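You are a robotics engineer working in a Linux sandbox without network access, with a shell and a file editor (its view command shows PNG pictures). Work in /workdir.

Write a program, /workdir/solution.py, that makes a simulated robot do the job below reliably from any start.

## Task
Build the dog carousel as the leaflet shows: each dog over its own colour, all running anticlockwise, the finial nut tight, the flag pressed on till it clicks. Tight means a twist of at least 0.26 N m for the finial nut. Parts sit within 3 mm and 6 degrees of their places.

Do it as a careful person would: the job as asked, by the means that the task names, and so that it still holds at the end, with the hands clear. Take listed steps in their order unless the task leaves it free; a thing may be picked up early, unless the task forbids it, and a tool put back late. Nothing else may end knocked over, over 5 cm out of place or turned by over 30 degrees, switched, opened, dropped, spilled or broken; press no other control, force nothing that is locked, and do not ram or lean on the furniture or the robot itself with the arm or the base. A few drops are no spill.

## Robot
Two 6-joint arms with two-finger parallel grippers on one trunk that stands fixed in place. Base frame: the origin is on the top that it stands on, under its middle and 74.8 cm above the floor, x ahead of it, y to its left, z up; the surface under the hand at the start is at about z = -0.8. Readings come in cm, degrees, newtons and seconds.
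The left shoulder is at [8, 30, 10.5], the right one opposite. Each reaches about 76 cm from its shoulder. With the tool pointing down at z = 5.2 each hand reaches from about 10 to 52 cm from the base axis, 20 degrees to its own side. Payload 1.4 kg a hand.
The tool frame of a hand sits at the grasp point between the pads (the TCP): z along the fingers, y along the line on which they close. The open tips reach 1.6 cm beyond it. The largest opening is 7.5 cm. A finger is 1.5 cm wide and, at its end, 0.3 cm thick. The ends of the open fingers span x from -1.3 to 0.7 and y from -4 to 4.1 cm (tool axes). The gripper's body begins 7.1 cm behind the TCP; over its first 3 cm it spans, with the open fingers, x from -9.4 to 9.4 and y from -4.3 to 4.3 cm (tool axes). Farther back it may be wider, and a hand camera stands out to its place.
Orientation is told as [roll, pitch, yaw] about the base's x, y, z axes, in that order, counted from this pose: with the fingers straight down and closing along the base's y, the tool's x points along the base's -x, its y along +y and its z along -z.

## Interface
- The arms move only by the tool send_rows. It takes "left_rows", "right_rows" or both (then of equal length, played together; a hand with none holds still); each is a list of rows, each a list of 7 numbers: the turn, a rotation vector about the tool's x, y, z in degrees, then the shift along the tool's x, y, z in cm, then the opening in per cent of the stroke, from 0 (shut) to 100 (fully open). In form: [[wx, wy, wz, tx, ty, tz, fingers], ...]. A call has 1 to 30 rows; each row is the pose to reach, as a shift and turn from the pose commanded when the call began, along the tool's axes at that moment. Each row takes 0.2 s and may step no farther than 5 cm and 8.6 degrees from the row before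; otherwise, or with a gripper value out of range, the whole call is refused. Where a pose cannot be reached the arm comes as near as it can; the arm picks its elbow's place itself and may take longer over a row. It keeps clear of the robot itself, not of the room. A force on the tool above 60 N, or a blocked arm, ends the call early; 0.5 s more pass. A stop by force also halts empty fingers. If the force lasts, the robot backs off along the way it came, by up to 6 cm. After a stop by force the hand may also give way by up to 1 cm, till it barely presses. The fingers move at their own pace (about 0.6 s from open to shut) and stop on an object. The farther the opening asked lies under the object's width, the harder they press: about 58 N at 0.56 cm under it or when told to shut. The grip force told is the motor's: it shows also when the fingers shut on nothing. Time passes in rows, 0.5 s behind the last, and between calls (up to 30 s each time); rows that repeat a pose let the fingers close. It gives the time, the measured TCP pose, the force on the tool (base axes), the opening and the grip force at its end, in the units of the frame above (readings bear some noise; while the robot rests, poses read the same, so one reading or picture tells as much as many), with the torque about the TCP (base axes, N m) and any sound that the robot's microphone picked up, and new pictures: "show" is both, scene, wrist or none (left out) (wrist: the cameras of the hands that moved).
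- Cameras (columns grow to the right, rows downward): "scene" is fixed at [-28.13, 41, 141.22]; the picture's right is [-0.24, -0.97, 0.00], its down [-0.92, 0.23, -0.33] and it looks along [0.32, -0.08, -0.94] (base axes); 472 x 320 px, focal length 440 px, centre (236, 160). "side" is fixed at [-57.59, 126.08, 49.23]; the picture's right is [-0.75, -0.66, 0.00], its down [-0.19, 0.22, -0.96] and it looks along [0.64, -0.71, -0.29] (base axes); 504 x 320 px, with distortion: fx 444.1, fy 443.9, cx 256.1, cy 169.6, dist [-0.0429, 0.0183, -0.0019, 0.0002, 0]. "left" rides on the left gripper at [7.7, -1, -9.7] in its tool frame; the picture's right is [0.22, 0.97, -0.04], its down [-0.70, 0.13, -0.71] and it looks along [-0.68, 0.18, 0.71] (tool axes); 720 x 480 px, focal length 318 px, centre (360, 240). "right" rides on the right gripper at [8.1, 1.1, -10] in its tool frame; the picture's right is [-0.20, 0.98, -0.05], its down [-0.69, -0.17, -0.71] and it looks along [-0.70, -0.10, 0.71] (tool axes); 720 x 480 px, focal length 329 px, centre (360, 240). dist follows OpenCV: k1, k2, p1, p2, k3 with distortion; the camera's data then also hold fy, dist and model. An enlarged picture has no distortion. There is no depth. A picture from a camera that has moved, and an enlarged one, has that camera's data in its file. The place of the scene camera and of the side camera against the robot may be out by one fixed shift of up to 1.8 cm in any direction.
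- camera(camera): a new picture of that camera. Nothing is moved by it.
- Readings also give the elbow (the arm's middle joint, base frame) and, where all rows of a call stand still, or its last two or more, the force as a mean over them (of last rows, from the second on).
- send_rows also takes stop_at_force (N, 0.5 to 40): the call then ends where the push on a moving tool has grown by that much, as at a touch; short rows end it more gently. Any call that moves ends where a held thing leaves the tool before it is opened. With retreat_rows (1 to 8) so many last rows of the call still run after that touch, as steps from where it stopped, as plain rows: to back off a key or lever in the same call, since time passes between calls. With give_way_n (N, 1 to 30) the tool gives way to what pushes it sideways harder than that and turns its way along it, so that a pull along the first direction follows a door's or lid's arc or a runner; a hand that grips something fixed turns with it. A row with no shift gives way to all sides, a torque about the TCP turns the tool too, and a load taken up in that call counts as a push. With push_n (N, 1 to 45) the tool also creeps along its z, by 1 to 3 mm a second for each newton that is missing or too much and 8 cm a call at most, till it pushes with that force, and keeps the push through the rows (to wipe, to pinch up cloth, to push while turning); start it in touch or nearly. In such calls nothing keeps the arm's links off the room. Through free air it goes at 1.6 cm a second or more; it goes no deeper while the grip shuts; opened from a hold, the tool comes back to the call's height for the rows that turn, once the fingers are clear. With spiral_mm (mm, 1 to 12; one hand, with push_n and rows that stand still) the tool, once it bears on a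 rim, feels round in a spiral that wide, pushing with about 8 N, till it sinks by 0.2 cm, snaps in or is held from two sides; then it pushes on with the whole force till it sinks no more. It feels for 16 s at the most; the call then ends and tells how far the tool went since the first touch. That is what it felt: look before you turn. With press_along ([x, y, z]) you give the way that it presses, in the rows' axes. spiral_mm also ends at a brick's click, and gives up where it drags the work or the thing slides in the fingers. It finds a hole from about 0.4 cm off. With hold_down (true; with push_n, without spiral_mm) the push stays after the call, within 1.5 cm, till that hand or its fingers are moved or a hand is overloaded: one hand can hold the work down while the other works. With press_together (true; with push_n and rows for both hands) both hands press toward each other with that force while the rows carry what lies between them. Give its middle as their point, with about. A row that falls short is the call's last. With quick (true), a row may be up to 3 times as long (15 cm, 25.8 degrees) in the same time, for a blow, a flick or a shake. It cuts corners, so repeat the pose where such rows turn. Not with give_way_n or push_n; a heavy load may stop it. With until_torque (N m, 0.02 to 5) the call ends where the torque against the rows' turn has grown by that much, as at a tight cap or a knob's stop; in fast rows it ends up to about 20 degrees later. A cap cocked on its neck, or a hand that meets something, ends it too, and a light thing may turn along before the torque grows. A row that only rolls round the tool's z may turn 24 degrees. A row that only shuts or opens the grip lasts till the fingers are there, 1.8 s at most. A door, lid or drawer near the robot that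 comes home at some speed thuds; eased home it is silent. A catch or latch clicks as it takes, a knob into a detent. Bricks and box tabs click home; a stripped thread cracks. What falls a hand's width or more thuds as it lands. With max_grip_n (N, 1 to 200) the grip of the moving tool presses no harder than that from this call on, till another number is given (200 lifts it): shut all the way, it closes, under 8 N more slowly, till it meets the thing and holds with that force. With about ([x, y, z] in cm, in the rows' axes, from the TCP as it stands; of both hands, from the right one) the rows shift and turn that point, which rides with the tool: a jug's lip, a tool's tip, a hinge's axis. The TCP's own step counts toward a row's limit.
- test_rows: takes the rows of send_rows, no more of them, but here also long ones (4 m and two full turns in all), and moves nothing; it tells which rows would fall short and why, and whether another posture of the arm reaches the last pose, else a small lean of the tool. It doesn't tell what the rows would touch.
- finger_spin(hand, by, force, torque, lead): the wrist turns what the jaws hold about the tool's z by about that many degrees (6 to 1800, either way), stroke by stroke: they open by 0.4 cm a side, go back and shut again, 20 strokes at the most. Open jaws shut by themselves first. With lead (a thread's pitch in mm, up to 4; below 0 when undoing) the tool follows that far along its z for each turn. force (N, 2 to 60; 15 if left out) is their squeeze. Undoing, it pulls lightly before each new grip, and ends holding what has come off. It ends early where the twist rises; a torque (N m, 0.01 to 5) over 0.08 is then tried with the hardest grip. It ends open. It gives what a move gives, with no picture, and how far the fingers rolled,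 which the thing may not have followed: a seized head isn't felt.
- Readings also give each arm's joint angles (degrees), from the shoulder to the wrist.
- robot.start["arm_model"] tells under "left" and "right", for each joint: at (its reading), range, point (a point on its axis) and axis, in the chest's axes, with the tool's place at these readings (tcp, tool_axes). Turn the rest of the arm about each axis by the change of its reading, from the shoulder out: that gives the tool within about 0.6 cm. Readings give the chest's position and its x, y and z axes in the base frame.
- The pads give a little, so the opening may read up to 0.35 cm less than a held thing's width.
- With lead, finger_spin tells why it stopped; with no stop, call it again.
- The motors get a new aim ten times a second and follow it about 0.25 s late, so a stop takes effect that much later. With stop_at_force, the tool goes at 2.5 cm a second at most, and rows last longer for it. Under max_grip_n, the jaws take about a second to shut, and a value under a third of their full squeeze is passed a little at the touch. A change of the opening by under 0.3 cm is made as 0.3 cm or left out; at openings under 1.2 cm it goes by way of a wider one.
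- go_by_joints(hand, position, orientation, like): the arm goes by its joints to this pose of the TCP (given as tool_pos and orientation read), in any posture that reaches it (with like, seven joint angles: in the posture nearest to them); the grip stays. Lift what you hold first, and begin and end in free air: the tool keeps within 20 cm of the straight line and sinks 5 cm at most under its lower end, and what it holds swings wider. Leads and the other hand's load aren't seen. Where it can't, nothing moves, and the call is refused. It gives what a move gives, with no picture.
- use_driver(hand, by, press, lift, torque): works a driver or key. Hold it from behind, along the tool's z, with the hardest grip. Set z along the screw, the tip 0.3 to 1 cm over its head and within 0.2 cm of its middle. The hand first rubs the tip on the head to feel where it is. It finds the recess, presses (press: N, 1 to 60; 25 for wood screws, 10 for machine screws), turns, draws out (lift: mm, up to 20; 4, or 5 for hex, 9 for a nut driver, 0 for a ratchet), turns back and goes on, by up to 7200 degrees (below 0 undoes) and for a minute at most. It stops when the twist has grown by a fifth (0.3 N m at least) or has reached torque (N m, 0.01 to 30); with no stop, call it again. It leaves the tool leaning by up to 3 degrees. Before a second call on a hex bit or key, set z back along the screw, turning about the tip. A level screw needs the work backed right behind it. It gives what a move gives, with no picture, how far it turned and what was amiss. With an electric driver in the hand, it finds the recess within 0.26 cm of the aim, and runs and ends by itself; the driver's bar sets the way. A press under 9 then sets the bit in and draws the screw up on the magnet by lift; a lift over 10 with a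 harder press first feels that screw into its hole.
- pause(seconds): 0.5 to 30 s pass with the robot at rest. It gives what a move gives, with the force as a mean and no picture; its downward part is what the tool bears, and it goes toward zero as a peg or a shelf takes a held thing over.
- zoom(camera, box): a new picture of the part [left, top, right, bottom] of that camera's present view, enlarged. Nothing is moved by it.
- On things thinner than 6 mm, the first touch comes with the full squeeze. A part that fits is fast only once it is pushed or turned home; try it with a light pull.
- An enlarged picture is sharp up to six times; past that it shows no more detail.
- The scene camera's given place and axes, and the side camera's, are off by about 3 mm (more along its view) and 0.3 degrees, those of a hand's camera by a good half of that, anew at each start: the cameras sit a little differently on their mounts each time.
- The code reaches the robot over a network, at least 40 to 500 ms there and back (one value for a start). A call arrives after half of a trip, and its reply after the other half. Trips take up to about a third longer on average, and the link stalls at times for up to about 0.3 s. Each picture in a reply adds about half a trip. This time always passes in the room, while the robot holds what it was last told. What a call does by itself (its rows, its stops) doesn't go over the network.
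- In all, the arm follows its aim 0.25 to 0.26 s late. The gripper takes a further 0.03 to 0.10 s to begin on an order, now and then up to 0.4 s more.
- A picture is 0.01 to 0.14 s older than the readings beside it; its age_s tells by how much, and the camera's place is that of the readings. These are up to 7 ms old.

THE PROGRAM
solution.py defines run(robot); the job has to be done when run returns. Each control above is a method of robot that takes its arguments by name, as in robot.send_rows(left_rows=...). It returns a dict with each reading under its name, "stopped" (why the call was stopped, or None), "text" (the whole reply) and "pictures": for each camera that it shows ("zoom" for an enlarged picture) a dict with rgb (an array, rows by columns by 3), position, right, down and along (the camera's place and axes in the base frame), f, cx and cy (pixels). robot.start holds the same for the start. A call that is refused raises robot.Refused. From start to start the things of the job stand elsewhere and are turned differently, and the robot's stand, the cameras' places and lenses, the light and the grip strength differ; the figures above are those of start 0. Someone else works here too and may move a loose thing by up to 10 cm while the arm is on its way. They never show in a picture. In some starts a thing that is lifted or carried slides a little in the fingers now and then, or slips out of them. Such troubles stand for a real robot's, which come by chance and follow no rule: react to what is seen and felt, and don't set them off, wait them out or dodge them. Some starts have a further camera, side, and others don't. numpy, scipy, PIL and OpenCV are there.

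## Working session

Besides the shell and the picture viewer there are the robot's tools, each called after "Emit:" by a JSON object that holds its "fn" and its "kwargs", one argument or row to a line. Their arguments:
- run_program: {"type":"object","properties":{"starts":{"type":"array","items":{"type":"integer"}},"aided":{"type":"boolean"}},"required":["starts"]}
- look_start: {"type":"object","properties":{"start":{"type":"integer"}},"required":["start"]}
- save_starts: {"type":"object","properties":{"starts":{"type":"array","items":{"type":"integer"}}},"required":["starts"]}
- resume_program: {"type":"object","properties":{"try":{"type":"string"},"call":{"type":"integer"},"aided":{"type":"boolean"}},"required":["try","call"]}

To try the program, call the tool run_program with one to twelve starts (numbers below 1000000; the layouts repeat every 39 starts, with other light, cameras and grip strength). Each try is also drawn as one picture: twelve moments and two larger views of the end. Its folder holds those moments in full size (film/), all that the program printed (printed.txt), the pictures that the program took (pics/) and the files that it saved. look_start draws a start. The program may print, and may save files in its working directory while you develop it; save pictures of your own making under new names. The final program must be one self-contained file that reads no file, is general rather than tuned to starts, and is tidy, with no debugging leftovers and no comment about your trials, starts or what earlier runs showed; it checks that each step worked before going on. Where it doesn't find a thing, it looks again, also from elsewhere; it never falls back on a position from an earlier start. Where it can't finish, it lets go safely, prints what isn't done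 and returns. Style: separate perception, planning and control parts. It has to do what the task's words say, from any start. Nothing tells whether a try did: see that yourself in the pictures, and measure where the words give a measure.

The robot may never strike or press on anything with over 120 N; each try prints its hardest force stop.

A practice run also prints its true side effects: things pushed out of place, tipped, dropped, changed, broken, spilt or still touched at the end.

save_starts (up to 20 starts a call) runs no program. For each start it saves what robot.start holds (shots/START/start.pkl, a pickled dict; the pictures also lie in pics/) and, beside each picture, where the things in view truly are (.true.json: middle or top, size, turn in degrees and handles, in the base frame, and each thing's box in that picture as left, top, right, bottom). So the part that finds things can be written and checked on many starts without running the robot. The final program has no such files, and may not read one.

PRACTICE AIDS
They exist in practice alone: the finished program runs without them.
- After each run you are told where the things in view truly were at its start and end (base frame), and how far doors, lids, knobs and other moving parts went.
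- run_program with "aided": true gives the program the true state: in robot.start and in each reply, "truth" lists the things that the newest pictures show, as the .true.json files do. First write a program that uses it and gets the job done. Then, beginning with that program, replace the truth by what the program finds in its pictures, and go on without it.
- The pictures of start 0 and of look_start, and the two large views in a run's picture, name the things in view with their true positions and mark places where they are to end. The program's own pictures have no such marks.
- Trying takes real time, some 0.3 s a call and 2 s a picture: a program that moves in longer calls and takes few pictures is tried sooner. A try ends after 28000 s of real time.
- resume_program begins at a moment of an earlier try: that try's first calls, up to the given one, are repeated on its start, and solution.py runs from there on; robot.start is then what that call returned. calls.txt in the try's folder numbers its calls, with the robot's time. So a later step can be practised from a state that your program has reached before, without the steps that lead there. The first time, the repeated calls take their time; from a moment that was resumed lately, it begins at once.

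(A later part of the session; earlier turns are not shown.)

```bash
cd /workdir && cat src/f_plan.py src/g_views.py
```

```text
# ======================================================================================
# Planning: how to take a part and where to bring it
# ======================================================================================

PAD = np.array([-0.2, 0.0, 1.1])
FINGER_TIPS = np.array([[0.45, 0, FINGER_END], [-0.75, 0, FINGER_END]])
PINCHES = {  # axis of the part along which the fingers close, the point between them, width, cost
    "foot": [(1, (0, 0, 0.5), 2 * FOOT_RADIUS, 0)],
    "column": [(1, (0, 0, z), 2 * COLUMN_RADIUS, cost) for z, cost in ((5.5, 0), (7.8, 0.5))],
    "pole": [(1, (0, 0, z), 2 * POLE_RADIUS, cost) for z, cost in ((8.2, 0), (10.2, 0.4))],
    "ceiling": [(1, (0, 0, CEILING_TOP + 0.85), 2 * KNOB_RADIUS, 0)],
    "roof": [(1, (0, 0, HUB_BOTTOM + 0.7), 2 * HUB_RADIUS, 0)],
    "nut": [(1, (0, 0, 0.8), 2 * NUT_RADIUS, 0)],
    "flag": [(1, (0, 0, 0.95), 2 * CAP_RADIUS, 0)],
    **dict.fromkeys(DOGS, [(1, (0, 0, 1.3), 2 * DOG_HALF, 0), (1, (0.9, 0, 1.3), 2 * DOG_HALF, 0.5),
                           (1, (-0.9, 0, 1.3), 2 * DOG_HALF, 0.5), (0, (-0.08, 0, 1.1), 3.4, 2.0),
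                           (0, (0.17, 0, 2.2), 4.88, 2.5)]),
}
ASTRIDE = [(1, (0, 0, CAP_HEIGHT + 1.1), 0.62, 0)]  # the fingers at both sides of the flag's staff, over its cap
OPEN_BY, LOOSEN_BY = 1.7, 0.9
APPROACH, LIFT, HOVER = 4.0, 3.5, 1.8
FIRST_TURN = 75.0
DOG_ENDS = [(-1.4, 1.45), (1.85, 2.5)]  # x and z of the places on rump and head where a fingertip may push
STAND_OFF, SHOVE = 0.5, 5.0
LEANINGS = np.array([pose(rotation=turn(lean * heading(side)) @ turn(yaw * UP) @ POINTING_DOWN)
                     for lean in (8, 20, 35, 50, 65) for side in range(0, 360, 30) for yaw in range(0, 360, 30)])


@dataclass
class Move:
    """An arm takes a part at tool, has it at hold in the tool, and lets it go at a height of drop over target.

    With a push, the fingers stay shut and go on from tool by that much.
    """
    arm: object
    tool: np.ndarray
    hold: np.ndarray
    width: float
    cost: float = 0.0
    target: np.ndarray = None
    drop: float = 0.0
    final: bool = True
    push: np.ndarray = None


def cheapest(moves):
    return min(moves, key=lambda move: move.cost, default=None)


def likenesses(kind, frame):
    """The poses that stand for the same place of a part."""
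    if kind in DOGS:
        return [frame]
    if abs(frame[2, 2]) > 0.95:
        return [frame @ spin(angle) for angle in range(0, 360, 15)]
    return [frame @ spin(bearing(frame[2, :2]))]


def grips(kind, frame, scale, pinches):
    """The ways to hold a part: the tool poses that take it so, the width between the fingers, and a cost."""
    floor = place(frame, outline_points(kind) * scale)[:, 2].min()
    frames = np.array(likenesses(kind, frame))
    rolls = (0, -12, 12) if len(frames) == 1 and kind not in DOGS + ("pole",) else (0,)
    for (axis, point, width, cost), roll in itertools.product(pinches, rolls):
        closing, point = (frames[0] @ spin(roll))[:3, axis], place(frames[0], np.array(point) * scale)
        if abs(closing[2]) > 0.35:
            continue
        lowest = max(floor + 0.12 + abs(closing[2]) * (width + OPEN_BY + 0.5) / 2, point[2] - 0.6)
        for y, lean in itertools.product([closing, -closing][:1 + (len(frames) == 1)], np.arange(-32, 50, 6)):
            x = unit(np.cross(UP, y))
            tool = pose(point, turn(-lean * y) @ np.stack([x, y, np.cross(x, y)], 1)) @ pose(-PAD)
            tool = shifted(tool, UP * max(lowest - place(tool, FINGER_TIPS)[:, 2].min(), 0))
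            dislike = (0.03 * abs(lean - 4) if kind == "pole" else 0.012 * abs(lean - 12)) + 0.06 * max(lean - 30, 0)
            yield frames @ inverse(frames[0]) @ tool, width * scale, cost + dislike + 0.15 * abs(roll)


def backed(tool, distance):
    """Tool poses drawn back, mostly along their own axis."""
    return shifted(tool @ pose([0, 0, -0.7 * distance]), 0.35 * distance * UP)


def clockwise(tool, axis, angles):
    """Tool poses turned by each of the angles about the vertical through a point."""
    return [turned_about(tool, axis, -angle * UP) for angle in angles]


def strain(kinematics, tools, force=0.0):
    """How awkward tool poses are for an arm that presses down with a force; infinite where it cannot take them."""
    joints, margin = kinematics.solve(tools)
    if force:
        margin = np.minimum(margin, kinematics.margin(joints + kinematics.lead(joints, PAD, -force * UP)))
    elbow, tilt = joints[:, 2], np.abs(joints[:, 4] - 90)
    cost = (0.1 * np.maximum(8 - margin, 0) + 0.03 * np.maximum(tilt - 25, 0) + 0.004 * np.abs(joints[:, 5])
            + 0.04 * np.maximum(50 - elbow, 0) + 0.04 * np.maximum(elbow - 135, 0))
    return np.where((margin > 2.5) & (tilt < 62) & (elbow > 28) & (elbow < 158), cost, np.inf)


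def cramp(clearance, least=0.25):
    return np.where(clearance > least, 2.0 * np.maximum(1.3 - clearance, 0) ** 2, np.inf)


def aversion(part, arm, tools):
    """The cost of tool poses for being like those in which the arm has failed with the part."""
    times = sum(np.exp(-((tools - failed) ** 2 * [4, 4, 4, 0.02]).sum((1, 2))) for other, failed in part.failures if other is arm)
    return np.where(times < 2.8, 1.5 * times, np.inf)


class Planner:
    def __init__(self, world, arms):
        self.world, self.arms = world, arms

    def stands(self):
        """The robot's own fixed parts, and a fence on its right, where the cameras show too little."""
        bases = [pose(arm.kinematics.base * [1, 1, 0] + self.world.table * UP) for arm in self.arms]
        middle = shifted(blend(*bases, 0.5), [-6, 0, 0])
        return ([Block.post(middle, 6.5, 0, 4), Block(shifted(middle, [-16, 0, 0]), [19, 5, 100]),
                 Block(pose([30, -70, 0]), [60, 20, 90])]
                + [Block(base, [4.5, 11, 2.0]) for base in bases] + [Block.post(base, 5.5, 0, 11) for base in bases])

    def space(self, arm, width, without=None, load=None, more=(), below=0.0):
        roots = [Block.post(pose(other.kinematics.base), 5.5 + ARM_GAP, 0, 20) for other in self.arms if other is not arm]
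        blocks = self.stands() + roots + self.world.blocks(without) + list(more)
        return Space(arm.body, blocks, self.world.table - below, min(width, STROKE), load)

    def nearest(self, frame):
        """The arms, the one nearer to a place first."""
        return sorted(self.arms, key=lambda arm: norm(frame[:3, 3] - arm.kinematics.base))

    def next_part(self):
        """The part that is due. Of the poles the handiest goes first, into the farthest socket."""
        world = self.world
        part = next((part for part in world.parts if not part.done), None)
        if part is None or part.kind != "pole" or not world.deck.known():
            return part
        poles = [pole for pole in world.all("pole") if not pole.done]
        part = next((pole for pole in poles if pole.parent is not world.rack or not pole.known()), None) or min(
            poles, key=lambda pole: min((move.cost for move in self.takings(pole, pole.where())), default=np.inf))
        if part.parent is not world.deck:
            base = self.nearest(world.deck.where())[0].kinematics.base
            part.socket = max(set(range(len(DOGS))) - {pole.socket for pole in world.built("pole")},
                              key=lambda socket: norm(world.seat(Part("pole", socket=socket))[:3, 3] - base))
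        return part

    def takings(self, part, frame, swing=0.0, force=0.0):
        """For each arm and grip the best way to take the part from a pose, the cheapest first.

        With swing and force the part is then to be turned clockwise and pressed down.
        """
        world, moves = self.world, []
        own = blocks_of(part.kind, frame, world.scale)
        pinches = ASTRIDE if force and part.kind == "flag" else PINCHES[part.kind]
        for (tools, width, dislike), arm in itertools.product(grips(part.kind, frame, world.scale, pinches), self.arms):
            stages = [tools, backed(tools, APPROACH), shifted(tools, LIFT * UP)]
            work = clockwise(tools, frame[:3, 3], np.linspace(0, swing, int(swing / 30) + 1) if force else [])
            cost = np.max([strain(arm.kinematics, stage) for stage in stages]
                          + [strain(arm.kinematics, stage, force) for stage in work], 0)
            able, wide = np.flatnonzero(np.isfinite(cost)), min(width + OPEN_BY, STROKE)
            able = able[Space(arm.body, own, world.table, wide).tool_clearance(tools[able], 0.1) > 0.03]
            able = able[Space(arm.body, own, -np.inf, width).tool_clearance(tools[able], 0.1) > -0.2]
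            if not len(able):
                continue
            space = self.space(arm, wide, part, below=1.0)
            room = np.min([space.tool_clearance(stage[able], 1.3) for stage in stages + work + [backed(tools, 2)]], 0)
            mess = Space(arm.body, world.clutter, -np.inf, wide).tool_clearance(tools[able], 1.0)
            cost = cost[able] + cramp(room) + 1.5 * (1 - mess) + dislike + aversion(part, arm, tools[able])
            if np.isfinite(cost.min()):
                tool = tools[able[cost.argmin()]]
                moves.append(Move(arm, tool, inverse(tool) @ frame, width, float(cost.min())))
        return sorted(moves, key=lambda move: move.cost)

    def turning(self, part, swings, force):
        """The move that takes a seated part so as to press it down and turn it far, and the swing of that turn."""
        ways = [(move, swing) for swing in swings for move in self.takings(part, part.where(), swing, force)]
        return min(ways, key=lambda way: way[0].cost - way[1] / 50, default=(None, 0))

    def seating(self, part, move):
        """The move completed by the best way down to the part's seat, or None."""
        arm, seat, stroke = move.arm, self.world.seat(part), self.world.stroke(part.kind)
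        heights = np.linspace(stroke + HOVER, 0, int((stroke + HOVER) / 0.7) + 2)
        targets = np.array(likenesses(part.kind, seat))
        tools = targets @ inverse(move.hold)
        cost = np.maximum(*(strain(arm.kinematics, shifted(tools, h * UP)) for h in (max(heights[0], 4.0), stroke / 2)))
        cost += aversion(part, arm, tools)
        if part.kind == "nut":
            cost += strain(arm.kinematics, *clockwise(tools, seat[:3, 3], [FIRST_TURN]))
        ignored = part
        if part.kind == "flag":
            ignored, = self.world.built("nut")
            nut = Space(arm.body, blocks_of("nut", ignored.where(), self.world.scale), -np.inf, move.width)
            cost[nut.tool_clearance(tools, 0.2) < 0.1] = np.inf
        best, space = None, self.space(arm, move.width + LOOSEN_BY, ignored)
        for k in np.argsort(cost)[:8]:
            if cost[k] + move.cost >= (best.cost if best else np.inf):
                break
            room = np.minimum.accumulate(space.tool_clearance([shifted(tools[k], h * UP) for h in heights], 1.3))
            total = move.cost + cost[k] + cramp(room, 0.3) + (0.35 if part.kind in DOGS else 0.12) * heights
            total[heights > max(stroke - 2.5, 0)] = np.inf
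            if total.min() < (best.cost if best else np.inf):
                best = replace(move, cost=total.min(), target=targets[k], drop=heights[total.argmin()], final=True)
        return best

    def direct(self, part, takings):
        best = None
        for taking in takings:
            if best and taking.cost > best.cost - 0.1 * best.drop:
                break
            move = self.seating(part, taking)
            if move and (best is None or move.cost < best.cost):
                best = move
        return best

    def laying(self, part, move, frame):
        """The move completed by setting the part down on the table, or None."""
        targets = likenesses(part.kind, frame)
        if part.kind in DOGS and abs(move.hold[1, 0]) > 0.7:
            targets = [shifted(frame @ pose(rotation=turn([tilt, 0, 0])), 0.025 * abs(tilt) * UP)
                       for tilt in (0, -8, 8, -15, 15)]
        elif part.kind not in DOGS and len(targets) == 1:
            targets = [targets[0] @ spin(side - bearing(move.hold[1])) for side in (90, -90)]
        tools = np.array(targets) @ inverse(move.hold)
        space = self.space(move.arm, move.width + LOOSEN_BY, part, more=self.world.clutter, below=0.3)
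        stages = [tools, shifted(tools, (LIFT + 1) * UP)]
        cost = np.max([strain(move.arm.kinematics, t) + cramp(space.tool_clearance(t, 1.3)) for t in stages], 0)
        cost += 2 * (np.array(targets)[:, 2, 3] - frame[2, 3])
        if np.isfinite(cost.min()):
            return replace(move, cost=move.cost + cost.min(), target=targets[cost.argmin()], drop=0.0, final=False)
        return None

    def free_spots(self, part, count):
        """Separate places for the part among the kit's other parts, the handiest first."""
        world = self.world
        low, high = world.area.min(0), world.area.max(0)
        spots = np.array([[x, y, world.table + 0.7] for x in np.arange(low[0], high[0], 1.5)
                          for y in np.arange(low[1], high[1], 1.5)
                          if cv2.pointPolygonTest(world.area, (float(x), float(y)), False) > 0])
        room = np.min([block.distance(spots) for block in self.stands() + world.blocks(part) + world.clutter], 0)
        room -= np.linalg.norm(outline_points(part.kind)[:, :2], axis=1).max() * world.scale
        reach = np.linalg.norm(spots - self.nearest(world.deck.where())[0].kinematics.base, axis=1)
        cost = (0.05 * np.linalg.norm(spots - part.where()[:3, 3], axis=1) + 0.2 * np.maximum(np.abs(reach - 32) - 7, 0)
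                - 0.5 * np.minimum(room, 4.5) + np.where(room > 0.8, 0, np.inf))
        while count and np.isfinite(cost.min()):
            spot, count = spots[cost.argmin()], count - 1
            cost[np.linalg.norm(spots - spot, axis=1) < 5] = np.inf
            yield pose([*spot[:2], world.table])

    def relay(self, part, takings):
        """A move that sets the part down so that it can be taken to its seat, or at least stands it up."""
        best, least, tried = None, np.inf, 0
        yaw, ways = bearing(self.world.seat(part)[:3, 0]), rests(part.kind)
        present = int(np.argmax([rest[2, :3] @ part.where()[2, :3] for rest in ways]))
        frames = [spin(yaw + angle) @ scaled(ways[k], self.world.scale) for k in sorted({0, present})
                  for angle in ([0] if is_round(part.kind, ways[k]) else [0, 60, -60, 120, -120, 180])]
        for spot in self.free_spots(part, 10):
            for frame in spot @ frames:
                move = next(filter(None, (self.laying(part, taking, frame) for taking in takings)), None)
                if move:
                    onward = self.direct(part, self.takings(part, frame))
                    cost = move.cost + (onward.cost if onward else 50)
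                    best, least = (move, cost) if cost < least else (best, least)
                    tried += 4 if onward else 1
                    if tried >= 12:
                        return best
        return best

    def pushings(self, part, point, push):
        """For each arm the best way to set the shut fingertips before a point of a part and to push it on."""
        tips = np.vstack([FINGER_TIPS + [0, y, 0] for y in (-0.28, 0.28)]) @ LEANINGS[:, :3, :3].transpose(0, 2, 1)
        tools = LEANINGS.copy()
        tools[:, :3, 3] = point - STAND_OFF * unit(push) - tips[np.arange(len(tips)), (tips @ push).argmax(1)]
        before = [backed(tools, far) for far in (0, 2, APPROACH)]
        stages = before + [shifted(tools, STAND_OFF * unit(push) + share * push) for share in (0.5, 1)]
        for arm in self.arms:
            cost = np.max([strain(arm.kinematics, stage) for stage in stages], 0) + aversion(part, arm, tools)
            own = Space(arm.body, blocks_of(part.kind, part.where(), self.world.scale), self.world.table - 0.25, 0.0)
            able, space = np.flatnonzero(np.isfinite(cost)), self.space(arm, 0.0, part, below=1.0)
            for stage in before:
                able = able[own.tool_clearance(stage[able], STAND_OFF) > STAND_OFF - 0.12]
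            cost = cost[able] + cramp(np.min([space.tool_clearance(stage[able], 1.3) for stage in stages], 0))
            if np.isfinite(cost).any():
                tool = tools[able[cost.argmin()]]
                yield Move(arm, tool, inverse(tool) @ part.where(), 0.0, float(cost.min()), push=push)

    def straightening(self, dog):
        """The push on rump or head that turns a mounted dog towards its right heading, or None."""
        frame, skew, moves = dog.where(), np.radians(np.clip(self.world.skew(dog), -25, 25)), []
        for x, z in DOG_ENDS:
            point = place(frame, np.array([x, np.sign(x * skew) * DOG_HALF, z]) * self.world.scale)
            moves += self.pushings(dog, point, -x * skew * frame[:3, 1])
        return cheapest(moves)

    def shoving(self, part):
        """The push that brings a loose part to where it can be taken, or None."""
        world, frame, moves = self.world, part.where(), []
        edge = place(frame, outline_points(part.kind) * world.scale)
        middle = np.append(place(frame, np.array(PINCHES[part.kind][0][1]) * world.scale)[:2], edge[:, 2].min() + 0.4)
        for way in map(heading, range(0, 360, 30)):
            track = edge + np.linspace(0, SHOVE, 6)[:, None, None] * way
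            room = np.min([block.distance(track).min(1) for block in self.stands() + world.blocks(part) + world.clutter], 0)
            if room.min() >= min(room[0] - 0.05, 1.0):
                behind = (middle - edge[np.abs((edge - middle) @ np.cross(UP, way)) < 1.0]) @ way
                onward = cheapest(self.takings(part, shifted(frame, SHOVE * way)))
                moves += [replace(move, cost=move.cost + (onward.cost if onward else 20) - min(room[-1], 3.0))
                          for move in self.pushings(part, middle - behind.max() * way, SHOVE * way)]
        return cheapest(moves)

    def move(self, part, takings=None):
        """The next move of a part towards its seat, or None."""
        takings = takings or self.takings(part, part.where())
        if takings:
            return self.direct(part, takings) or self.relay(part, takings)
        return None if part.parent else self.shoving(part)


# ======================================================================================
# Planning: from where to look
# ======================================================================================

FOLDED, STRETCHED = (-25, 85, 70, 90, 0), (20, 38, 80, 90, 0)
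PARKINGS = {"left": [(112, FOLDED), (80, STRETCHED), (20, FOLDED), (-60, STRETCHED), (-20, STRETCHED), (-60, FOLDED)],
            "right": [(0, FOLDED), (35, FOLDED), (0, STRETCHED), (55, STRETCHED)]}


def parkings(arm):
    """Postures high over anything that may stand on the table."""
    return np.array([[arm.kinematics.sense * swing, *shape] for swing, shape in PARKINGS[arm.name]])


def postures(arm, point, count=12000):
    """Random joint angles with which the arm's camera sees a point past its fingers, and the camera's poses."""
    swing = arm.kinematics.sense * bearing(point - arm.kinematics.base)
    joints = np.random.default_rng(0).uniform([swing - 55, -45, 35, -20, 35, -108], [swing + 55, 65, 145, 85, 145, 108],
                                              (count, 6))
    joints = joints[arm.kinematics.margin(joints) > 3]
    cameras = arm.kinematics.chain(joints)[0] @ arm.lens
    seen = in_view(arm, cameras, point[None], 0.75, 1.0)[:, 0] & (cameras[:, 2, 3] > point[2])
    return joints[seen], cameras[seen]


def in_view(arm, cameras, points, share=0.95, margin=0.2):
    """For poses of a hand camera and for points: whether they are in the picture and clear of the fingers."""
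    hand = arm.spheres()[:-22]
    hand = np.column_stack([place(inverse(arm.where() @ arm.lens), hand[:, :3]), hand[:, 3] + margin])
    grid = np.insert(np.mgrid[-1:1:61j, -1:1:61j].reshape(2, -1).T * arm.field, 2, 1, axis=1)
    free = ~screened(np.zeros(3), 100 * grid, hand).reshape(61, 61)
    local = (points - cameras[:, None, :3, 3]) @ cameras[:, :3, :3]
    flat = local[..., :2] / np.maximum(local[..., 2:], 1e-3) / arm.field
    cells = np.round(30 * (np.clip(flat, -1, 1) + 1)).astype(int)
    return (np.abs(flat) < share).all(-1) & free[cells[..., 0], cells[..., 1]]


def tour_postures(arm, space, world, count=120):
    """Safe postures from which an arm sees much of the kit from near by."""
    marks = np.vstack([place(part.where(), outline_points(part.kind)[::12] * world.scale)
                       for part in world.things() if part.kind not in ("pole", "rack")])
    targets = [part.where()[:3, 3] + 2 * UP for part in world.all("deck", "roof", "ceiling", "rack") if part.known()]
    joints, cameras = (np.concatenate(x) for x in zip(*(postures(arm, target, 5000) for target in targets)))
    far = np.linalg.norm(marks - cameras[:, None, :3, 3], axis=-1)
    worth = (in_view(arm, cameras, marks) / np.maximum(far, 25.0) ** 2).sum(1)
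    best = np.argsort(-worth)[:8 * count]
    return joints[best[space.clearance(joints[best], 6.0) > 5.5][:count]]


def watch_posture(arm, space, blocks, screen, point, marks, shunned):
    """The posture, and its cost, from which an arm best sees the marks, and the point across the shunned views."""
    joints, cameras = postures(arm, point, 20000)
    joints, cameras = np.vstack([arm.joints, joints]), np.concatenate([[arm.where() @ arm.lens], cameras])
    eyes = cameras[:, :3, 3]
    way, shown = unit(eyes - point), in_view(arm, cameras, marks)
    others = unit(np.reshape(shunned, (-1, 3)) - point)
    travel = np.abs(joints - arm.joints).max(1)
    cost = (np.abs(np.linalg.norm(eyes - point, axis=1) - 28) / 20 + np.abs(eyes[:, 2] - space.floor - 19) / 12
            + (2 * (way @ unit(others * [1, 1, 0]).T) ** 2 + 3 * (way @ others.T > 0.9)).sum(1)
            + 8 * (1 - shown.mean(1)) + travel / 300 + 0.4 * (travel > 0))
    best, barred = (None, np.inf), []
    for batch in np.array_split(np.argsort(cost), len(cost) // 200 + 1):
        if cost[batch[0]] > best[1] - 1.5:
            break
        batch = batch[space.clearance(joints[batch]) > 2.5]
        if len(batch):
            lines = point + way[batch, None] * np.arange(2.0, 22.0, 0.7)[:, None]
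            open_by = np.min([block.distance(lines).min(1) for block in blocks], 0, initial=0.8)
            hidden = [screened(eyes[k], marks, np.vstack([screen, arm.body.root(joints[k])])).mean() for k in batch]
            total = cost[batch] + 1.2 * np.minimum(0.8 - open_by, 2.0) + 6 * np.array(hidden)
            for own, posture in zip(np.sort(total), joints[batch[total.argsort()]]):
                if own < best[1] and all(abs(posture[0] - swing) > 20 for swing in barred):
                    if space.path(arm.joints, posture, 1.0, 100):
                        best = posture, own
                    else:
                        barred.append(posture[0])
    return best
```

```bash
cd /workdir && cat src/m_arm.py src/c_vision.py
```

```text
# ======================================================================================
# Control: one arm
# ======================================================================================

class Trouble(Exception):
    """A step did not work out; it may be tried afresh."""


class Arm:
    """Moves one soft arm. Each joint trails its aim by its play, which is made up for here."""

    PLAY = np.array([0.16, 0.53, 0.5, 0.5, 0.45, 0.36])
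    HELD_UP = 6.0  # a joint that trails by more than this is not free
    WRIST_FRICTION = 0.08  # N m in the reading of a twist about the vertical

    def __init__(self, robot, name):
        self.robot, self.name = robot, name
        self.nominal, self.kinematics = (Kinematics(robot.start["arm_model"][name]) for _ in range(2))
        self._read(robot.start)
        self._restart(self.reading)
        self.opening, self.clicked = 100.0, False
        camera = robot.start["pictures"][name]
        self.lens = inverse(self.reading) @ Picture.told(camera)
        self.field = np.array([camera["cx"], camera["cy"]]) / camera["f"]
        self.body = Body(self.kinematics, self.lens[:3, 3])

    def where(self):
        """The tool's true pose, as far as the arm is calibrated."""
        return self.kinematics.forward(self.joints)

    def eye(self):
        return place(self.where(), self.lens[:3, 3])

    def spheres(self, margin=0.0):
        return self.body.balls(self.joints, self.width, margin)

    def screen(self, margin=0.2):
        """Spheres for all of the arm that may stand in a camera's way."""
        return np.vstack([self.spheres(), self.body.root(self.joints)]) + [0, 0, 0, margin]

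    def follow(self, waypoints, pace=3.5, touching=False, **options):
        """Moves through joint waypoints, by at most pace (cm) a row. Tells why it was stopped, if so."""
        aims, begin = [], self.joints
        at = self.goal if touching else self.joints
        for joints in self._paced([at, *waypoints], pace):
            step = np.where(np.abs(joints - at) > 0.05, joints - at, 0.0)
            self.lag = self.lag + np.where(step, 0.7, 0.3) * (np.sign(step) * self.PLAY - self.lag)
            self.wander = self.wander * math.exp(-np.abs(step).max() / 2)
            at = at + step
            aims.append(at + self.lag + self.sag + self.wander)
        self.goal = at
        stopped = self.send(self._tools(aims), **options)
        if not stopped and not touching:
            trail, went = aims[-1] - self.joints - self.sag, self.joints - begin
            if np.abs(trail + self.sag).max() > self.HELD_UP:
                self._let_up()
                return "held up"
            self.lag = np.where(went * np.sign(self.lag) > 0.12, np.sign(self.lag) * self.PLAY,
                                np.clip(trail - self.wander, -self.PLAY, self.PLAY))
            self.sag, self.wander = self.sag + 0.2 * (trail - self.lag), 0.8 * (trail - self.lag)
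            self.goal = self.joints
        return stopped

    def line(self, tool, pace=1.0, touching=False, **options):
        """Moves the tool straight to a pose."""
        start = self.kinematics.forward(self.goal)
        distance, angle = gap(start, tool)
        count = int(max(distance, angle / 3)) + 1
        joints, margin = self.kinematics.solve([blend(start, tool, (k + 1) / count) for k in range(count)])
        if margin.min() < -0.9:
            raise Trouble(f"the {self.name} arm is at the end of its reach")
        return self.follow(joints, pace, touching, **options)

    def settle(self, tool, tolerance=0.06, point=(0, 0, 0), pace=1.0, tries=6):
        """Moves straight to a pose and corrects until a point that rides on the tool is there."""
        for _ in range(tries):
            if self.line(tool, pace):
                raise Trouble(f"the {self.name} arm was stopped")
            if norm(place(self.where(), point) - place(tool, point)) < tolerance:
                break

    def lower(self, tool, step=0.12, give=0.5):
        """Creeps down to a pose, till it is there or held up. Tells by how much it stays short."""
        sag, wander, free = self.sag, self.wander, self._pressing()
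        softness = max(1.0, self._below(self.nominal.lead(self.joints, PAD, -UP)[0]) / 0.3)
        step, give = step * softness, give * softness
        for _ in range(int(3 * (self.where()[2, 3] - tool[2, 3]) / step) + 8):
            left = self.where()[2, 3] - tool[2, 3]
            if left < 0.05 or self._pressing() - free > give or self.line(shifted(tool, max(left - step, 0) * UP), 0.5):
                break
        short = self.where()[2, 3] - tool[2, 3]
        if self._pressing() - free > 0.25:
            self.sag, self.wander = sag, 0 * wander
            self.follow([self.joints])
        return short

    def _pressing(self):
        """How far the aim lies below the tool, beyond the joints' play."""
        return self._below(self.sag + self.wander)

    def _below(self, lead):
        return self.reading[2, 3] - self.nominal.forward(self.joints + lead)[2, 3]

    def press(self, tools, forces, ways=-UP, **options):
        """Leads the tool through poses, one a row, while its pads press with the given forces."""
        joints = self.kinematics.solve(tools)[0]
        lag = np.clip(np.diff(joints, axis=0, prepend=[self.goal]) / 0.1, -1, 1) * self.PLAY
        aims = joints + self.sag + lag + self.kinematics.lead(joints, PAD, np.reshape(forces, (-1, 1)) * ways)
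        self.goal = joints[-1]
        return self.send(self._tools(aims), **options)

    def ease(self, force):
        """Takes back the force with which the tool presses down."""
        forces = np.linspace(force, 0, int(force / 5) + 2)[1:]
        self.press([self.where()] * len(forces), forces)

    def twist(self):
        """The torque with which the held thing resists a clockwise turn."""
        return self.torque[2] - self.WRIST_FRICTION

    def open(self, width):
        opening = float(np.clip(100 * width / STROKE, 0, 100))
        if abs(opening - self.opening) > 1:
            self.opening = opening
            self.send([self.aim] * 2)

    def shut(self, force):
        self.opening, self.clicked = 0.0, False
        self.send([self.aim] * 4, max_grip_n=force)

    def holds(self, width):
        return -0.5 < self.width - width < 0.3

    def send(self, aims, **options):
        """Sends commanded poses as rows. Tells why the arm fell short of them, or None."""
        steps = [self.aim]
        for aim in aims:
            distance, angle = gap(steps[-1], aim)
            count, last = int(max(distance / 4.9, angle / 8.4)) + 1, steps[-1]
            steps += [blend(last, aim, (k + 1) / count) for k in range(count)]
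        for first in range(1, len(steps), 30):
            moves = inverse(self.aim) @ np.array(steps[first:first + 30])
            rows = [[*turn_vector(m[:3, :3]).tolist(), *m[:3, 3].tolist(), self.opening] for m in moves]
            try:
                reply = self.robot.send_rows(**{self.name + "_rows": rows}, **options)
            except self.robot.Refused as refusal:
                raise Trouble(f"the {self.name} arm refused a move: {refusal}") from refusal
            self.clicked |= bool(re.search(r"heard.*(click|snap)", reply["text"]))
            self.aim = steps[first + len(rows) - 1]
            self._read(reply)
            if reply["stopped"]:
                self._restart(self.reading)
                return reply["stopped"]
            if "out of reach" in reply["text"]:
                self._let_up()
                return "out of reach"
        return None

    def _let_up(self):
        """Makes the present pose the commanded one."""
        place_now = {key: self.reply[f"{self.name}_{reading}"] for key, reading in
                     (("position", "tool_pos"), ("orientation", "orientation"), ("like", "joint angles"))}
        with contextlib.suppress(self.robot.Refused):
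            reply, self.aim = self.robot.go_by_joints(hand=self.name, **place_now), self.reading
            self._read(reply)
        self._restart(self.aim)

    def _tools(self, aims):
        return self.nominal.chain(np.clip(aims, *(self.nominal.limits + [0.3, -0.3]).T))[0]

    def _paced(self, waypoints, pace):
        """One set of joint angles for each row, slower towards both ends."""
        dense = np.vstack([np.linspace(a, b, int(np.abs(b - a).max() / 2) + 2) for a, b in zip(waypoints, waypoints[1:])])
        tools = self.nominal.chain(dense)[0]
        shift, swing = (np.sqrt((np.diff(part, axis=0) ** 2).sum((1, 2))) for part in (tools[:, :3, 3:], tools[:, :3, :3]))
        run = np.concatenate([[0], np.cumsum(np.maximum(shift, 20 * swing) + 1e-9)])
        marks = [0.0]
        while marks[-1] < run[-1]:
            marks.append(marks[-1] + min(pace, 0.8 + marks[-1], 0.4 + 0.45 * (run[-1] - marks[-1])))
        return np.stack([np.interp(marks[1:], run, column) for column in dense.T], 1)

    def _read(self, reply):
        rotation = Rotation.from_euler("xyz", reply[self.name + "_orientation"], degrees=True).as_matrix()
        self.reading = pose(reply[self.name + "_tool_pos"], rotation @ POINTING_DOWN)
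        self.joints = self.nominal.joints(self.reading)
        self.width, self.reply = float(reply[self.name + "_width"]), reply
        self.force, self.torque = (np.array(reply[self.name + key], float) for key in ("_force", "_torque"))

    def _restart(self, aim):
        self.aim, self.goal = aim, self.joints
        self.lag, self.sag, self.wander = np.zeros((3, 6))


# ======================================================================================
# Perception: taking pictures and measuring with them
# ======================================================================================

SEARCH_ORDER = ("deck", "ceiling", "roof", "column", "rack", "foot", *DOGS, "nut", "flag", "pole")
ARM_ERROR = np.array([0.3, 0.3, 0.3, 0.2, 0.2, 0.2])
ARM_BLUR = 2.5  # by so much an arm that is not calibrated may hide more than its readings say
GRIP_PLAY = np.array([1.0, 2.0, 1.0, 0.12, 0.08, 0.12])
GRIP_SLIDE = np.array([3.0, 12.0, 3.0, 0.7, 0.15, 0.7])
SEAT_PLAY = {"pole": [1.5, 1.5, 0, 0.04, 0.04, 0.1], "flag": [3, 3, 10, 0.04, 0.04, 0.2],
             **dict.fromkeys(DOGS, [2, 2, 6, 0.12, 0.12, 0.2])}
SNUG = [0.3, 0.3, 0, 0.03, 0.03, 0.2]
SEEN, CLEARLY_SEEN = 0.33, 0.6  # shares of the edges of a thing that are found in a picture


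class Calibration:
    """Kalman filter for what an arm's readings leave out: joint offsets, base shift, camera shift, survey scale."""

    def __init__(self, arm, pivot, scale_spread):
        self.arm, self.pivot, self.state = arm, pivot, np.zeros(13)
        self.covariance = np.diag([1, 1, 1, 4, 3, 4.5, 1.5, 1.5, 1, 0.17, 0.17, 0.17, scale_spread]) ** 2

    def _tool(self, state, joints):
        tool = shifted(self.arm.nominal.forward(joints + state[:6]) @ pose(state[9:12]), state[6:9])
        return shifted(tool, state[12] * (tool[:3, 3] - self.pivot))

    def expected(self, joints):
        """The tool pose that the hand camera should tell, and its derivative by the state."""
        tool = self._tool(self.state, joints)
        return tool, np.stack([twist(self._tool(self.state + e, joints), tool) * 1e3 for e in np.eye(13) / 1e3], 1)

    def doubt(self, slope):
        return slope @ self.covariance @ slope.T + np.diag(ARM_ERROR ** 2)

    def update(self, joints, seen, information):
        tool, slope = self.expected(joints)
        gain = self.covariance @ slope.T @ np.linalg.inv(self.doubt(slope) + np.linalg.inv(information + 1e-3 * np.eye(6)))
        self.state = self.state + gain @ twist(seen, tool)
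        self.covariance = self.covariance - gain @ slope @ self.covariance
        self.arm.kinematics.offsets = self.state[:6]
        self.arm.kinematics.base = self.arm.nominal.base + self.state[6:9]


class Eyes:
    def __init__(self, robot, world, arms):
        self.robot, self.world, self.arms = robot, world, arms
        self.cameras = robot.start["pictures"]
        scene = self.cameras["scene"]
        self.overhead = Picture.told(scene)
        self.palettes = {"scene": Palette.from_whites(scene["rgb"]), **{arm.name: Palette() for arm in arms}}
        self.table_colours = {arm.name: np.zeros((0, 3)) for arm in arms}
        self.album = []

    def scene(self, earlier=None):
        """A sharp picture from the scene camera and the mask of what the arms hide; earlier fills that in."""
        whole = self.robot.camera(camera="scene")["pictures"]["scene"]
        height, width = np.array(whole["rgb"].shape[:2]) / 3
        tiles = [self._zoom("scene", [x * width, y * height, (x + 1) * width, (y + 1) * height])
                 for x in range(3) for y in range(3)]
        picture = Picture(stitched(whole, tiles, 3), self.palettes["scene"], self.overhead)
        hidden = covered(picture, np.vstack([arm.spheres(ARM_BLUR) for arm in self.arms]))
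        if earlier:
            other, other_hidden = earlier
            both, fill = ~hidden & ~other_hidden, hidden & ~other_hidden
            picture.rgb[fill] = other.rgb[fill] * np.median((picture.rgb[both] + 1) / (other.rgb[both] + 1), 0)
            hidden &= other_hidden
        return picture, hidden

    def hand(self, arm, around=None):
        """A picture from a hand camera, enlarged to show just the given points."""
        tool = arm.where()
        if around is None:
            data = self.robot.camera(camera=arm.name)["pictures"][arm.name]
        else:
            data = self._enlarged(arm.name, tool @ arm.lens, around)
        screen = np.vstack([other.screen() for other in self.arms])
        return Picture(data, self.palettes[arm.name], tool @ arm.lens, [Link(tool[:3, 3], ARM_ERROR)], screen)

    def glance(self, parts):
        """A picture from the scene camera, enlarged to show just these things."""
        data = self._enlarged("scene", self.overhead, self.world.outline(*parts))
        screen = np.vstack([arm.screen(1.5) for arm in self.arms])
        link = Link(parts[0].where()[:3, 3], [0.1, 0.1, 0.1, 0.15, 0.15, 0])
        return Picture(data, self.palettes["scene"], self.overhead, [link], screen)

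    def _enlarged(self, camera, frame, points):
        whole, local = self.cameras[camera], place(inverse(frame), points)
        centre = np.array([whole["cx"], whole["cy"]], float)
        flat = np.clip(whole["f"] * local[:, :2] / np.maximum(local[:, 2:], 0.1) / centre, -1, 1)
        half = np.clip(np.ptp(flat, axis=0).max() / 2 + 0.03, 1 / 6, 0.99)
        middle = 1 + np.clip((flat.min(0) + flat.max(0)) / 2, half - 1, 1 - half)
        return self._zoom(camera, [*(middle - half) * centre, *(middle + half) * centre])

    def _zoom(self, camera, box):
        return self.robot.zoom(camera=camera, box=[float(v) for v in box])["pictures"]["zoom"]

    def figures(self, links):
        """Figures of all known parts. links maps parts and arms to their links; what they move is fitted."""
        return {part: Figure(part.kind, part.where(), self.world.scale, links.get(part.parent, []) + links.get(part, []),
                             part in links or part.parent in links)
                for part in self.world.all() if part.known()}

    def lay_out(self, picture, hidden):
        """Finds the deck, the table's colour, the leaflets, the loose parts and what else lies about."""
        world = self.world
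        deck = Search(picture, world.table, (5, -40), (65, 85), hidden).deck(world.scale, 0.03)
        if deck is None:
            return False
        world.deck.put(deck.now())
        world.resize(deck.size())
        middle = deck.now()[:3, 3]
        before = middle + [r * heading(a) for r in range(9, 24, 2) for a in range(90, 271, 6)]
        colours = picture.sample(picture.project(before)[0][None])[0]
        picture.palette.table = np.median(colours[np.argsort(hue_of(colours)[1])[len(colours) // 4:]], 0)
        search = self.search(picture, hidden)
        world.fixtures = search.leaflets(middle)
        self.find(search)
        world.clutter = [search.clutter()]
        world.area = cv2.convexHull(np.float32([part.where()[:2, 3] + 4 * heading(a)[:2]
                                                for part in world.things() for a in range(0, 360, 45)]))[:, 0]
        return True

    def search(self, picture, hidden=None):
        middle = self.world.deck.where()[:2, 3] if self.world.area is None else self.world.area.mean(0)
        if hidden is None:
            hidden = covered(picture, np.vstack([arm.screen(0) for arm in self.arms]))
        search = Search(picture, self.world.table, middle - [55, 60], middle + [35, 60], hidden)
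        search.walls = self.world.fixtures
        return search

    def find(self, search):
        """Looks for the things whose places are unknown: on the table, and on the deck if they were over it."""
        world = self.world
        search.take(self.figures({}).values())
        for part in [part for kind in SEARCH_ORDER for part in world.all(kind) if part.frame is None]:
            if part is world.deck:
                figure = self._find_deck(search)
            elif part is world.rack:
                holes = [pole.frame[:3, 3] / world.scale for pole in world.on(part)]
                figure = holes and search.rack(world.scale, np.array(holes))
            else:
                fell = part.last is not None and part.last[2, 3] > world.table + DECK_TOP
                levels = world.table + world.scale * np.array([0, DECK_TOP][:1 + fell])
                figure = next(filter(None, (search.part(part.kind, world.scale, level, part.mistaken, part.last)
                                            for level in levels)), None)
            if figure:
                part.put(figure.now())
                search.take(f for f in self.figures({part: []}).values() if f.fitted)

    def _find_deck(self, search):
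        world = self.world
        lids = world.built("roof") or world.built("ceiling")
        if not lids:
            return search.deck(world.scale, 0)
        lid = search.part(lids[0].kind, world.scale, world.table + lids[0].frame[2, 3])
        return lid and Figure("deck", pose([*lid.now()[:2, 3], world.table], world.deck.last[:3, :3]), world.scale)

    def check(self, picture, parts):
        """Forgets the places of those things that a picture should show but does not. Tells whether all are there."""
        gone = False
        for part in [part for part in parts if part is not self.world.rack or self.world.on(part)]:
            figures = self.figures({part: [sliding(part.kind, part.where(), self.world.scale, 2, 0.2)]}).values()
            fit = Fit([picture], list(figures))
            fit.set_state(0 * fit.state())
            fit.refine((4, 2.5))
            if sum(figure.expected for figure in figures) > 25 and support_of(figures) < 0.6 * SEEN:
                part.lose()
                gone = True
        return not gone

    def calibrate(self, calibration):
        """Takes one look with a hand camera at the known things, and learns from it where the hand truly is."""
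        arm = calibration.arm
        tool, slope = calibration.expected(arm.joints)
        picture = self.hand(arm)
        picture.frame, picture.links = tool @ arm.lens, [Link(tool[:3, 3], np.linalg.cholesky(1.5 * calibration.doubt(slope)))]
        self._balance(arm, picture)
        figures = list(self.figures({part: [] for part in self.world.on(None) if part is not self.world.rack}).values())
        Fit([picture], figures).explore(5, 1500).refine((10, 6, 4))
        tool, loose = moved(tool, picture.links), 10 * ARM_ERROR
        picture.rest([Link(tool[:3, 3], loose)])
        fit = Fit([picture], figures).refine((4, 3, 2.5))
        if sum(figure.found for figure in figures) < 80 or support_of(figures) < 0.5:
            return False
        calibration.update(arm.joints, moved(tool, picture.links), fit.information / np.outer(loose, loose))
        picture.rest([])
        self.album.append(picture)
        return True

    def _balance(self, arm, picture):
        """Sets a hand camera's colour balance so that the table looks as it does to the scene camera."""
        clutter, table = self.world.clutter[0], self.palettes["scene"].table
        pixels, depth = picture.project(clutter.plan.point(np.argwhere(clutter.apart > 3)[::7], self.world.table))
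        raw = picture.sample(pixels[None])[0][picture.shows(pixels) & (depth > 3)] / picture.palette.gain
        raw = raw[(raw.max(1) > 0.55 * picture.level) & (raw.max(1) < 250)]
        seen = self.table_colours[arm.name] = np.vstack([self.table_colours[arm.name], raw / raw.sum(1, keepdims=True)])
        if len(seen) > 20:
            palette = self.palettes[arm.name] = Palette(table / np.median(seen, 0), table)
            picture.rgb, picture.palette = picture.rgb * palette.gain / picture.palette.gain, palette

    def adopt(self, calibration):
        """Takes over the camera shift and the true scale that a calibration has found."""
        factor, pivot = 1 / (1 + calibration.state[12]), calibration.pivot

        def true(frame):
            return shifted(frame, (factor - 1) * (frame[:3, 3] - pivot))

        calibration.arm.lens = shifted(calibration.arm.lens, calibration.state[9:12])
        self.overhead = true(self.overhead)
        self.world.resize(self.world.scale * factor)
        for item in self.album + [part for part in self.world.on(None) if part.known()]:
            item.frame = true(item.frame)

    def review(self):
        """Makes the loose parts' poses exact with the pictures of the calibration, which show them from many sides."""
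        for part in self.world.on(None):
            views = [(p, *p.project(part.where()[:3, 3])) for p in self.album if part.known()]
            near = sorted((view for view in views if view[0].shows(view[1], 25) and view[2] > 5), key=lambda v: v[2])
            if near:
                self.identify(part, [view[0] for view in near[:5]])
        self.album = []

    def identify(self, part, pictures):
        """Settles from near views whether a thing on the table is the part, and how it lies."""
        frame, scale = part.where(), self.world.scale
        guesses = self._headings(part)
        support = self._refit(part, guesses, pictures, 0.25)
        if part in self.world.parts and (support < 0.55 or frame[2, 2] < 0.95):
            spot = pictures[0].project(place(frame, middle_of(part.kind) * scale))[0]
            level = place(frame, outline_points(part.kind, 0.1) * scale)[:, 2].min()
            guesses = [part.where()] + [g for _, g in self.search(pictures[0]).guesses(part.kind, scale, [spot], level)[:4]]
            support = self._refit(part, guesses, pictures, 0.25)
        part.sure = support > SEEN

    def locate(self, part, pictures, doubt=0.4):
        """The pose of a part in terms of the arm that took the first picture, or None if it is not where it was."""
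        base = part.parent or part
        if self._refit(base, [base.where()], pictures, doubt) < SEEN:
            base.lose()
            return None
        if part.parent and not self.inspect(part, pictures):
            part.sure = False
            return None
        return inverse(pictures[0].links[0].motion()) @ part.where()

    def inspect(self, part, pictures, guesses=()):
        """Measures how a part sits on the deck or in the rack. Tells whether it was seen."""
        def links(frame):
            return {part.parent: [], part: [Link(frame[:3, 3], SEAT_PLAY.get(part.kind, SNUG))]}

        support, figures = self._fit(part, [part.where(), *guesses], pictures, links, 1)
        if support > SEEN:
            part.put(figures[part].now(), part.parent)
        return support > SEEN

    def measure(self, part, pictures, doubt):
        """Fits the held part and the deck together. Gives the motion from there to the arm's terms, or None."""
        world, arm, carrier = self.world, part.parent, self.world.carrier(part.kind)

        def links(_):
            return {carrier: [Link(carrier.where()[:3, 3], SEAT_PLAY.get(carrier.kind, SNUG))], arm: pictures[0].links,
                    world.deck: [sliding("deck", world.deck.where(), world.scale, 1.5 * doubt, 0.15 * doubt)],
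                    part: [Link.along(arm.where() @ pose(PAD), doubt * GRIP_PLAY)]}

        support, figures = self._fit(part, self._headings(part)[:1 + (doubt > 1)], pictures, links, 3)
        if min(support, support_of([figures[world.deck], figures[carrier]]), 1.5 * figures[carrier].support()) < SEEN:
            return None
        to_arm = inverse(pictures[0].links[0].motion())
        part.put(to_arm @ figures[part].now(), arm)
        for thing in (world.deck, carrier):
            thing.put(figures[thing].now(), thing.parent)
        return to_arm

    def find_in_hand(self, part, pictures):
        """Fits by itself a held part that may have slid far in the fingers."""
        arm = part.parent

        def links(_):
            return {arm: pictures[0].links, part: [Link.along(arm.where() @ pose(PAD), GRIP_SLIDE)]}

        support, figures = self._fit(part, self._headings(part), pictures, links, 5)
        if support > SEEN:
            part.put(inverse(pictures[0].links[0].motion()) @ figures[part].now(), arm)

    def _headings(self, part):
        """The part's pose, and for a dog also the pose with head and tail exchanged."""
        middle = middle_of(part.kind) * self.world.scale
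        return [part.where()] + [part.where() @ turned_about(np.eye(4), middle, 180 * UP)] * (part.kind in DOGS)

    def _refit(self, part, guesses, pictures, doubt):
        """Fits a thing on the table anew. Gives the share of its edges that were found."""
        def links(frame):
            angle = 50 * doubt / max(SHAPES[part.kind][0][0].bound, 2.5)
            return {part: [sliding(part.kind, frame, self.world.scale, angle, doubt)]}

        support, figures = self._fit(part, guesses, pictures, links, 3)
        if support > SEEN:
            part.put(figures[part].now())
        return support

    def _fit(self, part, guesses, pictures, links, rounds):
        """Fits a part from several guesses of its pose. Gives the support and the figures of the best fit."""
        results, frame = [], part.frame
        for guess, roaming in [(guess, rounds) for guess in guesses] + [(guesses[0], 0)]:
            if not roaming and max(result[0] for result in results) > CLEARLY_SEEN:
                break
            part.put(guess, part.parent)
            figures = self.figures(links(guess))
            fit = Fit(pictures, list(figures.values()))
            fit.set_state(0 * fit.state())
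            fit.explore(roaming, 500).refine()
            support = support_of([figures[thing] for thing in [part] + self.world.on(part)])
            results.append((support - 0.05 * (guess is not guesses[0]), figures, fit, fit.state()))
        support, figures, fit, state = max(results, key=lambda result: result[0])
        fit.set_state(state)
        part.frame = frame
        return support, figures
```

```bash
cd /workdir && ls runs/032_start20 | head -60 | tr '\n' ' '; echo; tail -12 runs/032_start20/log.txt | cut -c1-220; cat runs/032_start20/printed.txt | tail; tail -5 runs/032_start20/calls.txt | cut -c1-200
```

```text
calls.txt film film.png log.txt moves.txt o0041_layout.jpg o0043_cal_0.jpg o0046_cal_0.jpg o0048_cal_0.jpg o0050_cal_0.jpg o0053_cal_0.jpg o0055_cal_0.jpg o0057_cal_0.jpg o0059_cal_0.jpg o0061_cal_0.jpg o0064_cal_0.jpg o0066_cal_0.jpg o0069_cal_0.jpg o0071_cal_0.jpg o0073_cal_0.jpg o0075_cal_0.jpg pics printed.txt solution.py 
[50 72s c9] look left True 225 0.81 [-33. -16.  62.  72.  78.  88.] [-0.85 -0.05 -0.56 -1.1  -3.52 -0.39  0.35  0.97  0.7   0.05 -0.07 -0.06] 0.31%
[53 76s c9] look left True 366 0.93 [ 15. -29. 142.  27.  57.  60.] [-0.81 -0.4  -0.02 -1.29 -3.48 -0.32  0.46  1.07  0.68  0.07 -0.02 -0.12] 0.41%
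[55 81s c10] look left True 153 0.87 [ -7.   7. 111.  10. 124.  95.] [-0.76 -0.3  -0.05 -1.32 -3.51 -0.36  0.46  1.05  0.69  0.09 -0.02 -0.17] 0.37%
[57 84s c10] look left True 374 0.59 [-33.   5.  40.  83.  61.  96.] [-0.75 -0.38  0.04 -1.34 -3.53 -0.34  0.48  1.05  0.68  0.09 -0.03 -0.18] 0.48%
[59 88s c11] look left True 747 0.61 [-72.  18.  91.  76.  43. 101.] [-0.81 -0.32 -0.01 -1.33 -3.63 -0.34  0.47  1.05  0.65  0.08 -0.05 -0.18] 0.52%
[61 93s c11] look left True 611 0.64 [  3. -40. 126.  82.  49.  78.] [-0.83 -0.38  0.07 -1.38 -3.58 -0.34  0.51  1.04  0.64  0.08 -0.05 -0.2 ] 0.51%
[64 99s c12] look left True 165 0.92 [ -0.   2. 117.   8. 138. -92.] [-0.84 -0.38  0.17 -1.46 -3.58 -0.37  0.49  1.03  0.68  0.1  -0.07 -0.21] 0.46%
[66 102s c12] look left True 341 0.73 [-43.  -2.  62.  70. 101. -98.] [-0.85 -0.39  0.17 -1.45 -3.58 -0.35  0.49  1.03  0.67  0.1  -0.07 -0.21] 0.48%
[69 111s c13] look right False 555 0.49 [ 51.   5. 108.  36.  75. -79.] [0. 0. 0. 0. 0. 0. 0. 0. 0. 0. 0. 0.] 0.00%
[71 116s c14] look right True 681 0.54 [ 45.   5. 108.  36.  75. -79.] [ 0.19 -0.34 -0.38 -2.24 -0.88  0.72 -0.32  0.74  0.53 -0.01 -0.01 -0.01] 0.00%
[73 122s c15] look right True 626 0.52 [ 20.   9. 106.  58.  37.  28.] [-0.8  -0.15 -0.43 -2.33 -1.39 -0.15 -0.67  0.99  0.52 -0.1  -0.   -0.03] 0.00%
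[75 130s c15] look right True 354 0.76 [ 56.  50.  40.  84. 100. -43.] [-0.74  0.06 -0.5  -2.73 -1.41  0.2  -0.7   0.77  0.55 -0.06 -0.    0.05] 0.00%
73 134.9 s camera
74 140.3 s send_rows
75 140.5 s camera
76 147.3 s send_rows
77 147.4 s camera
```

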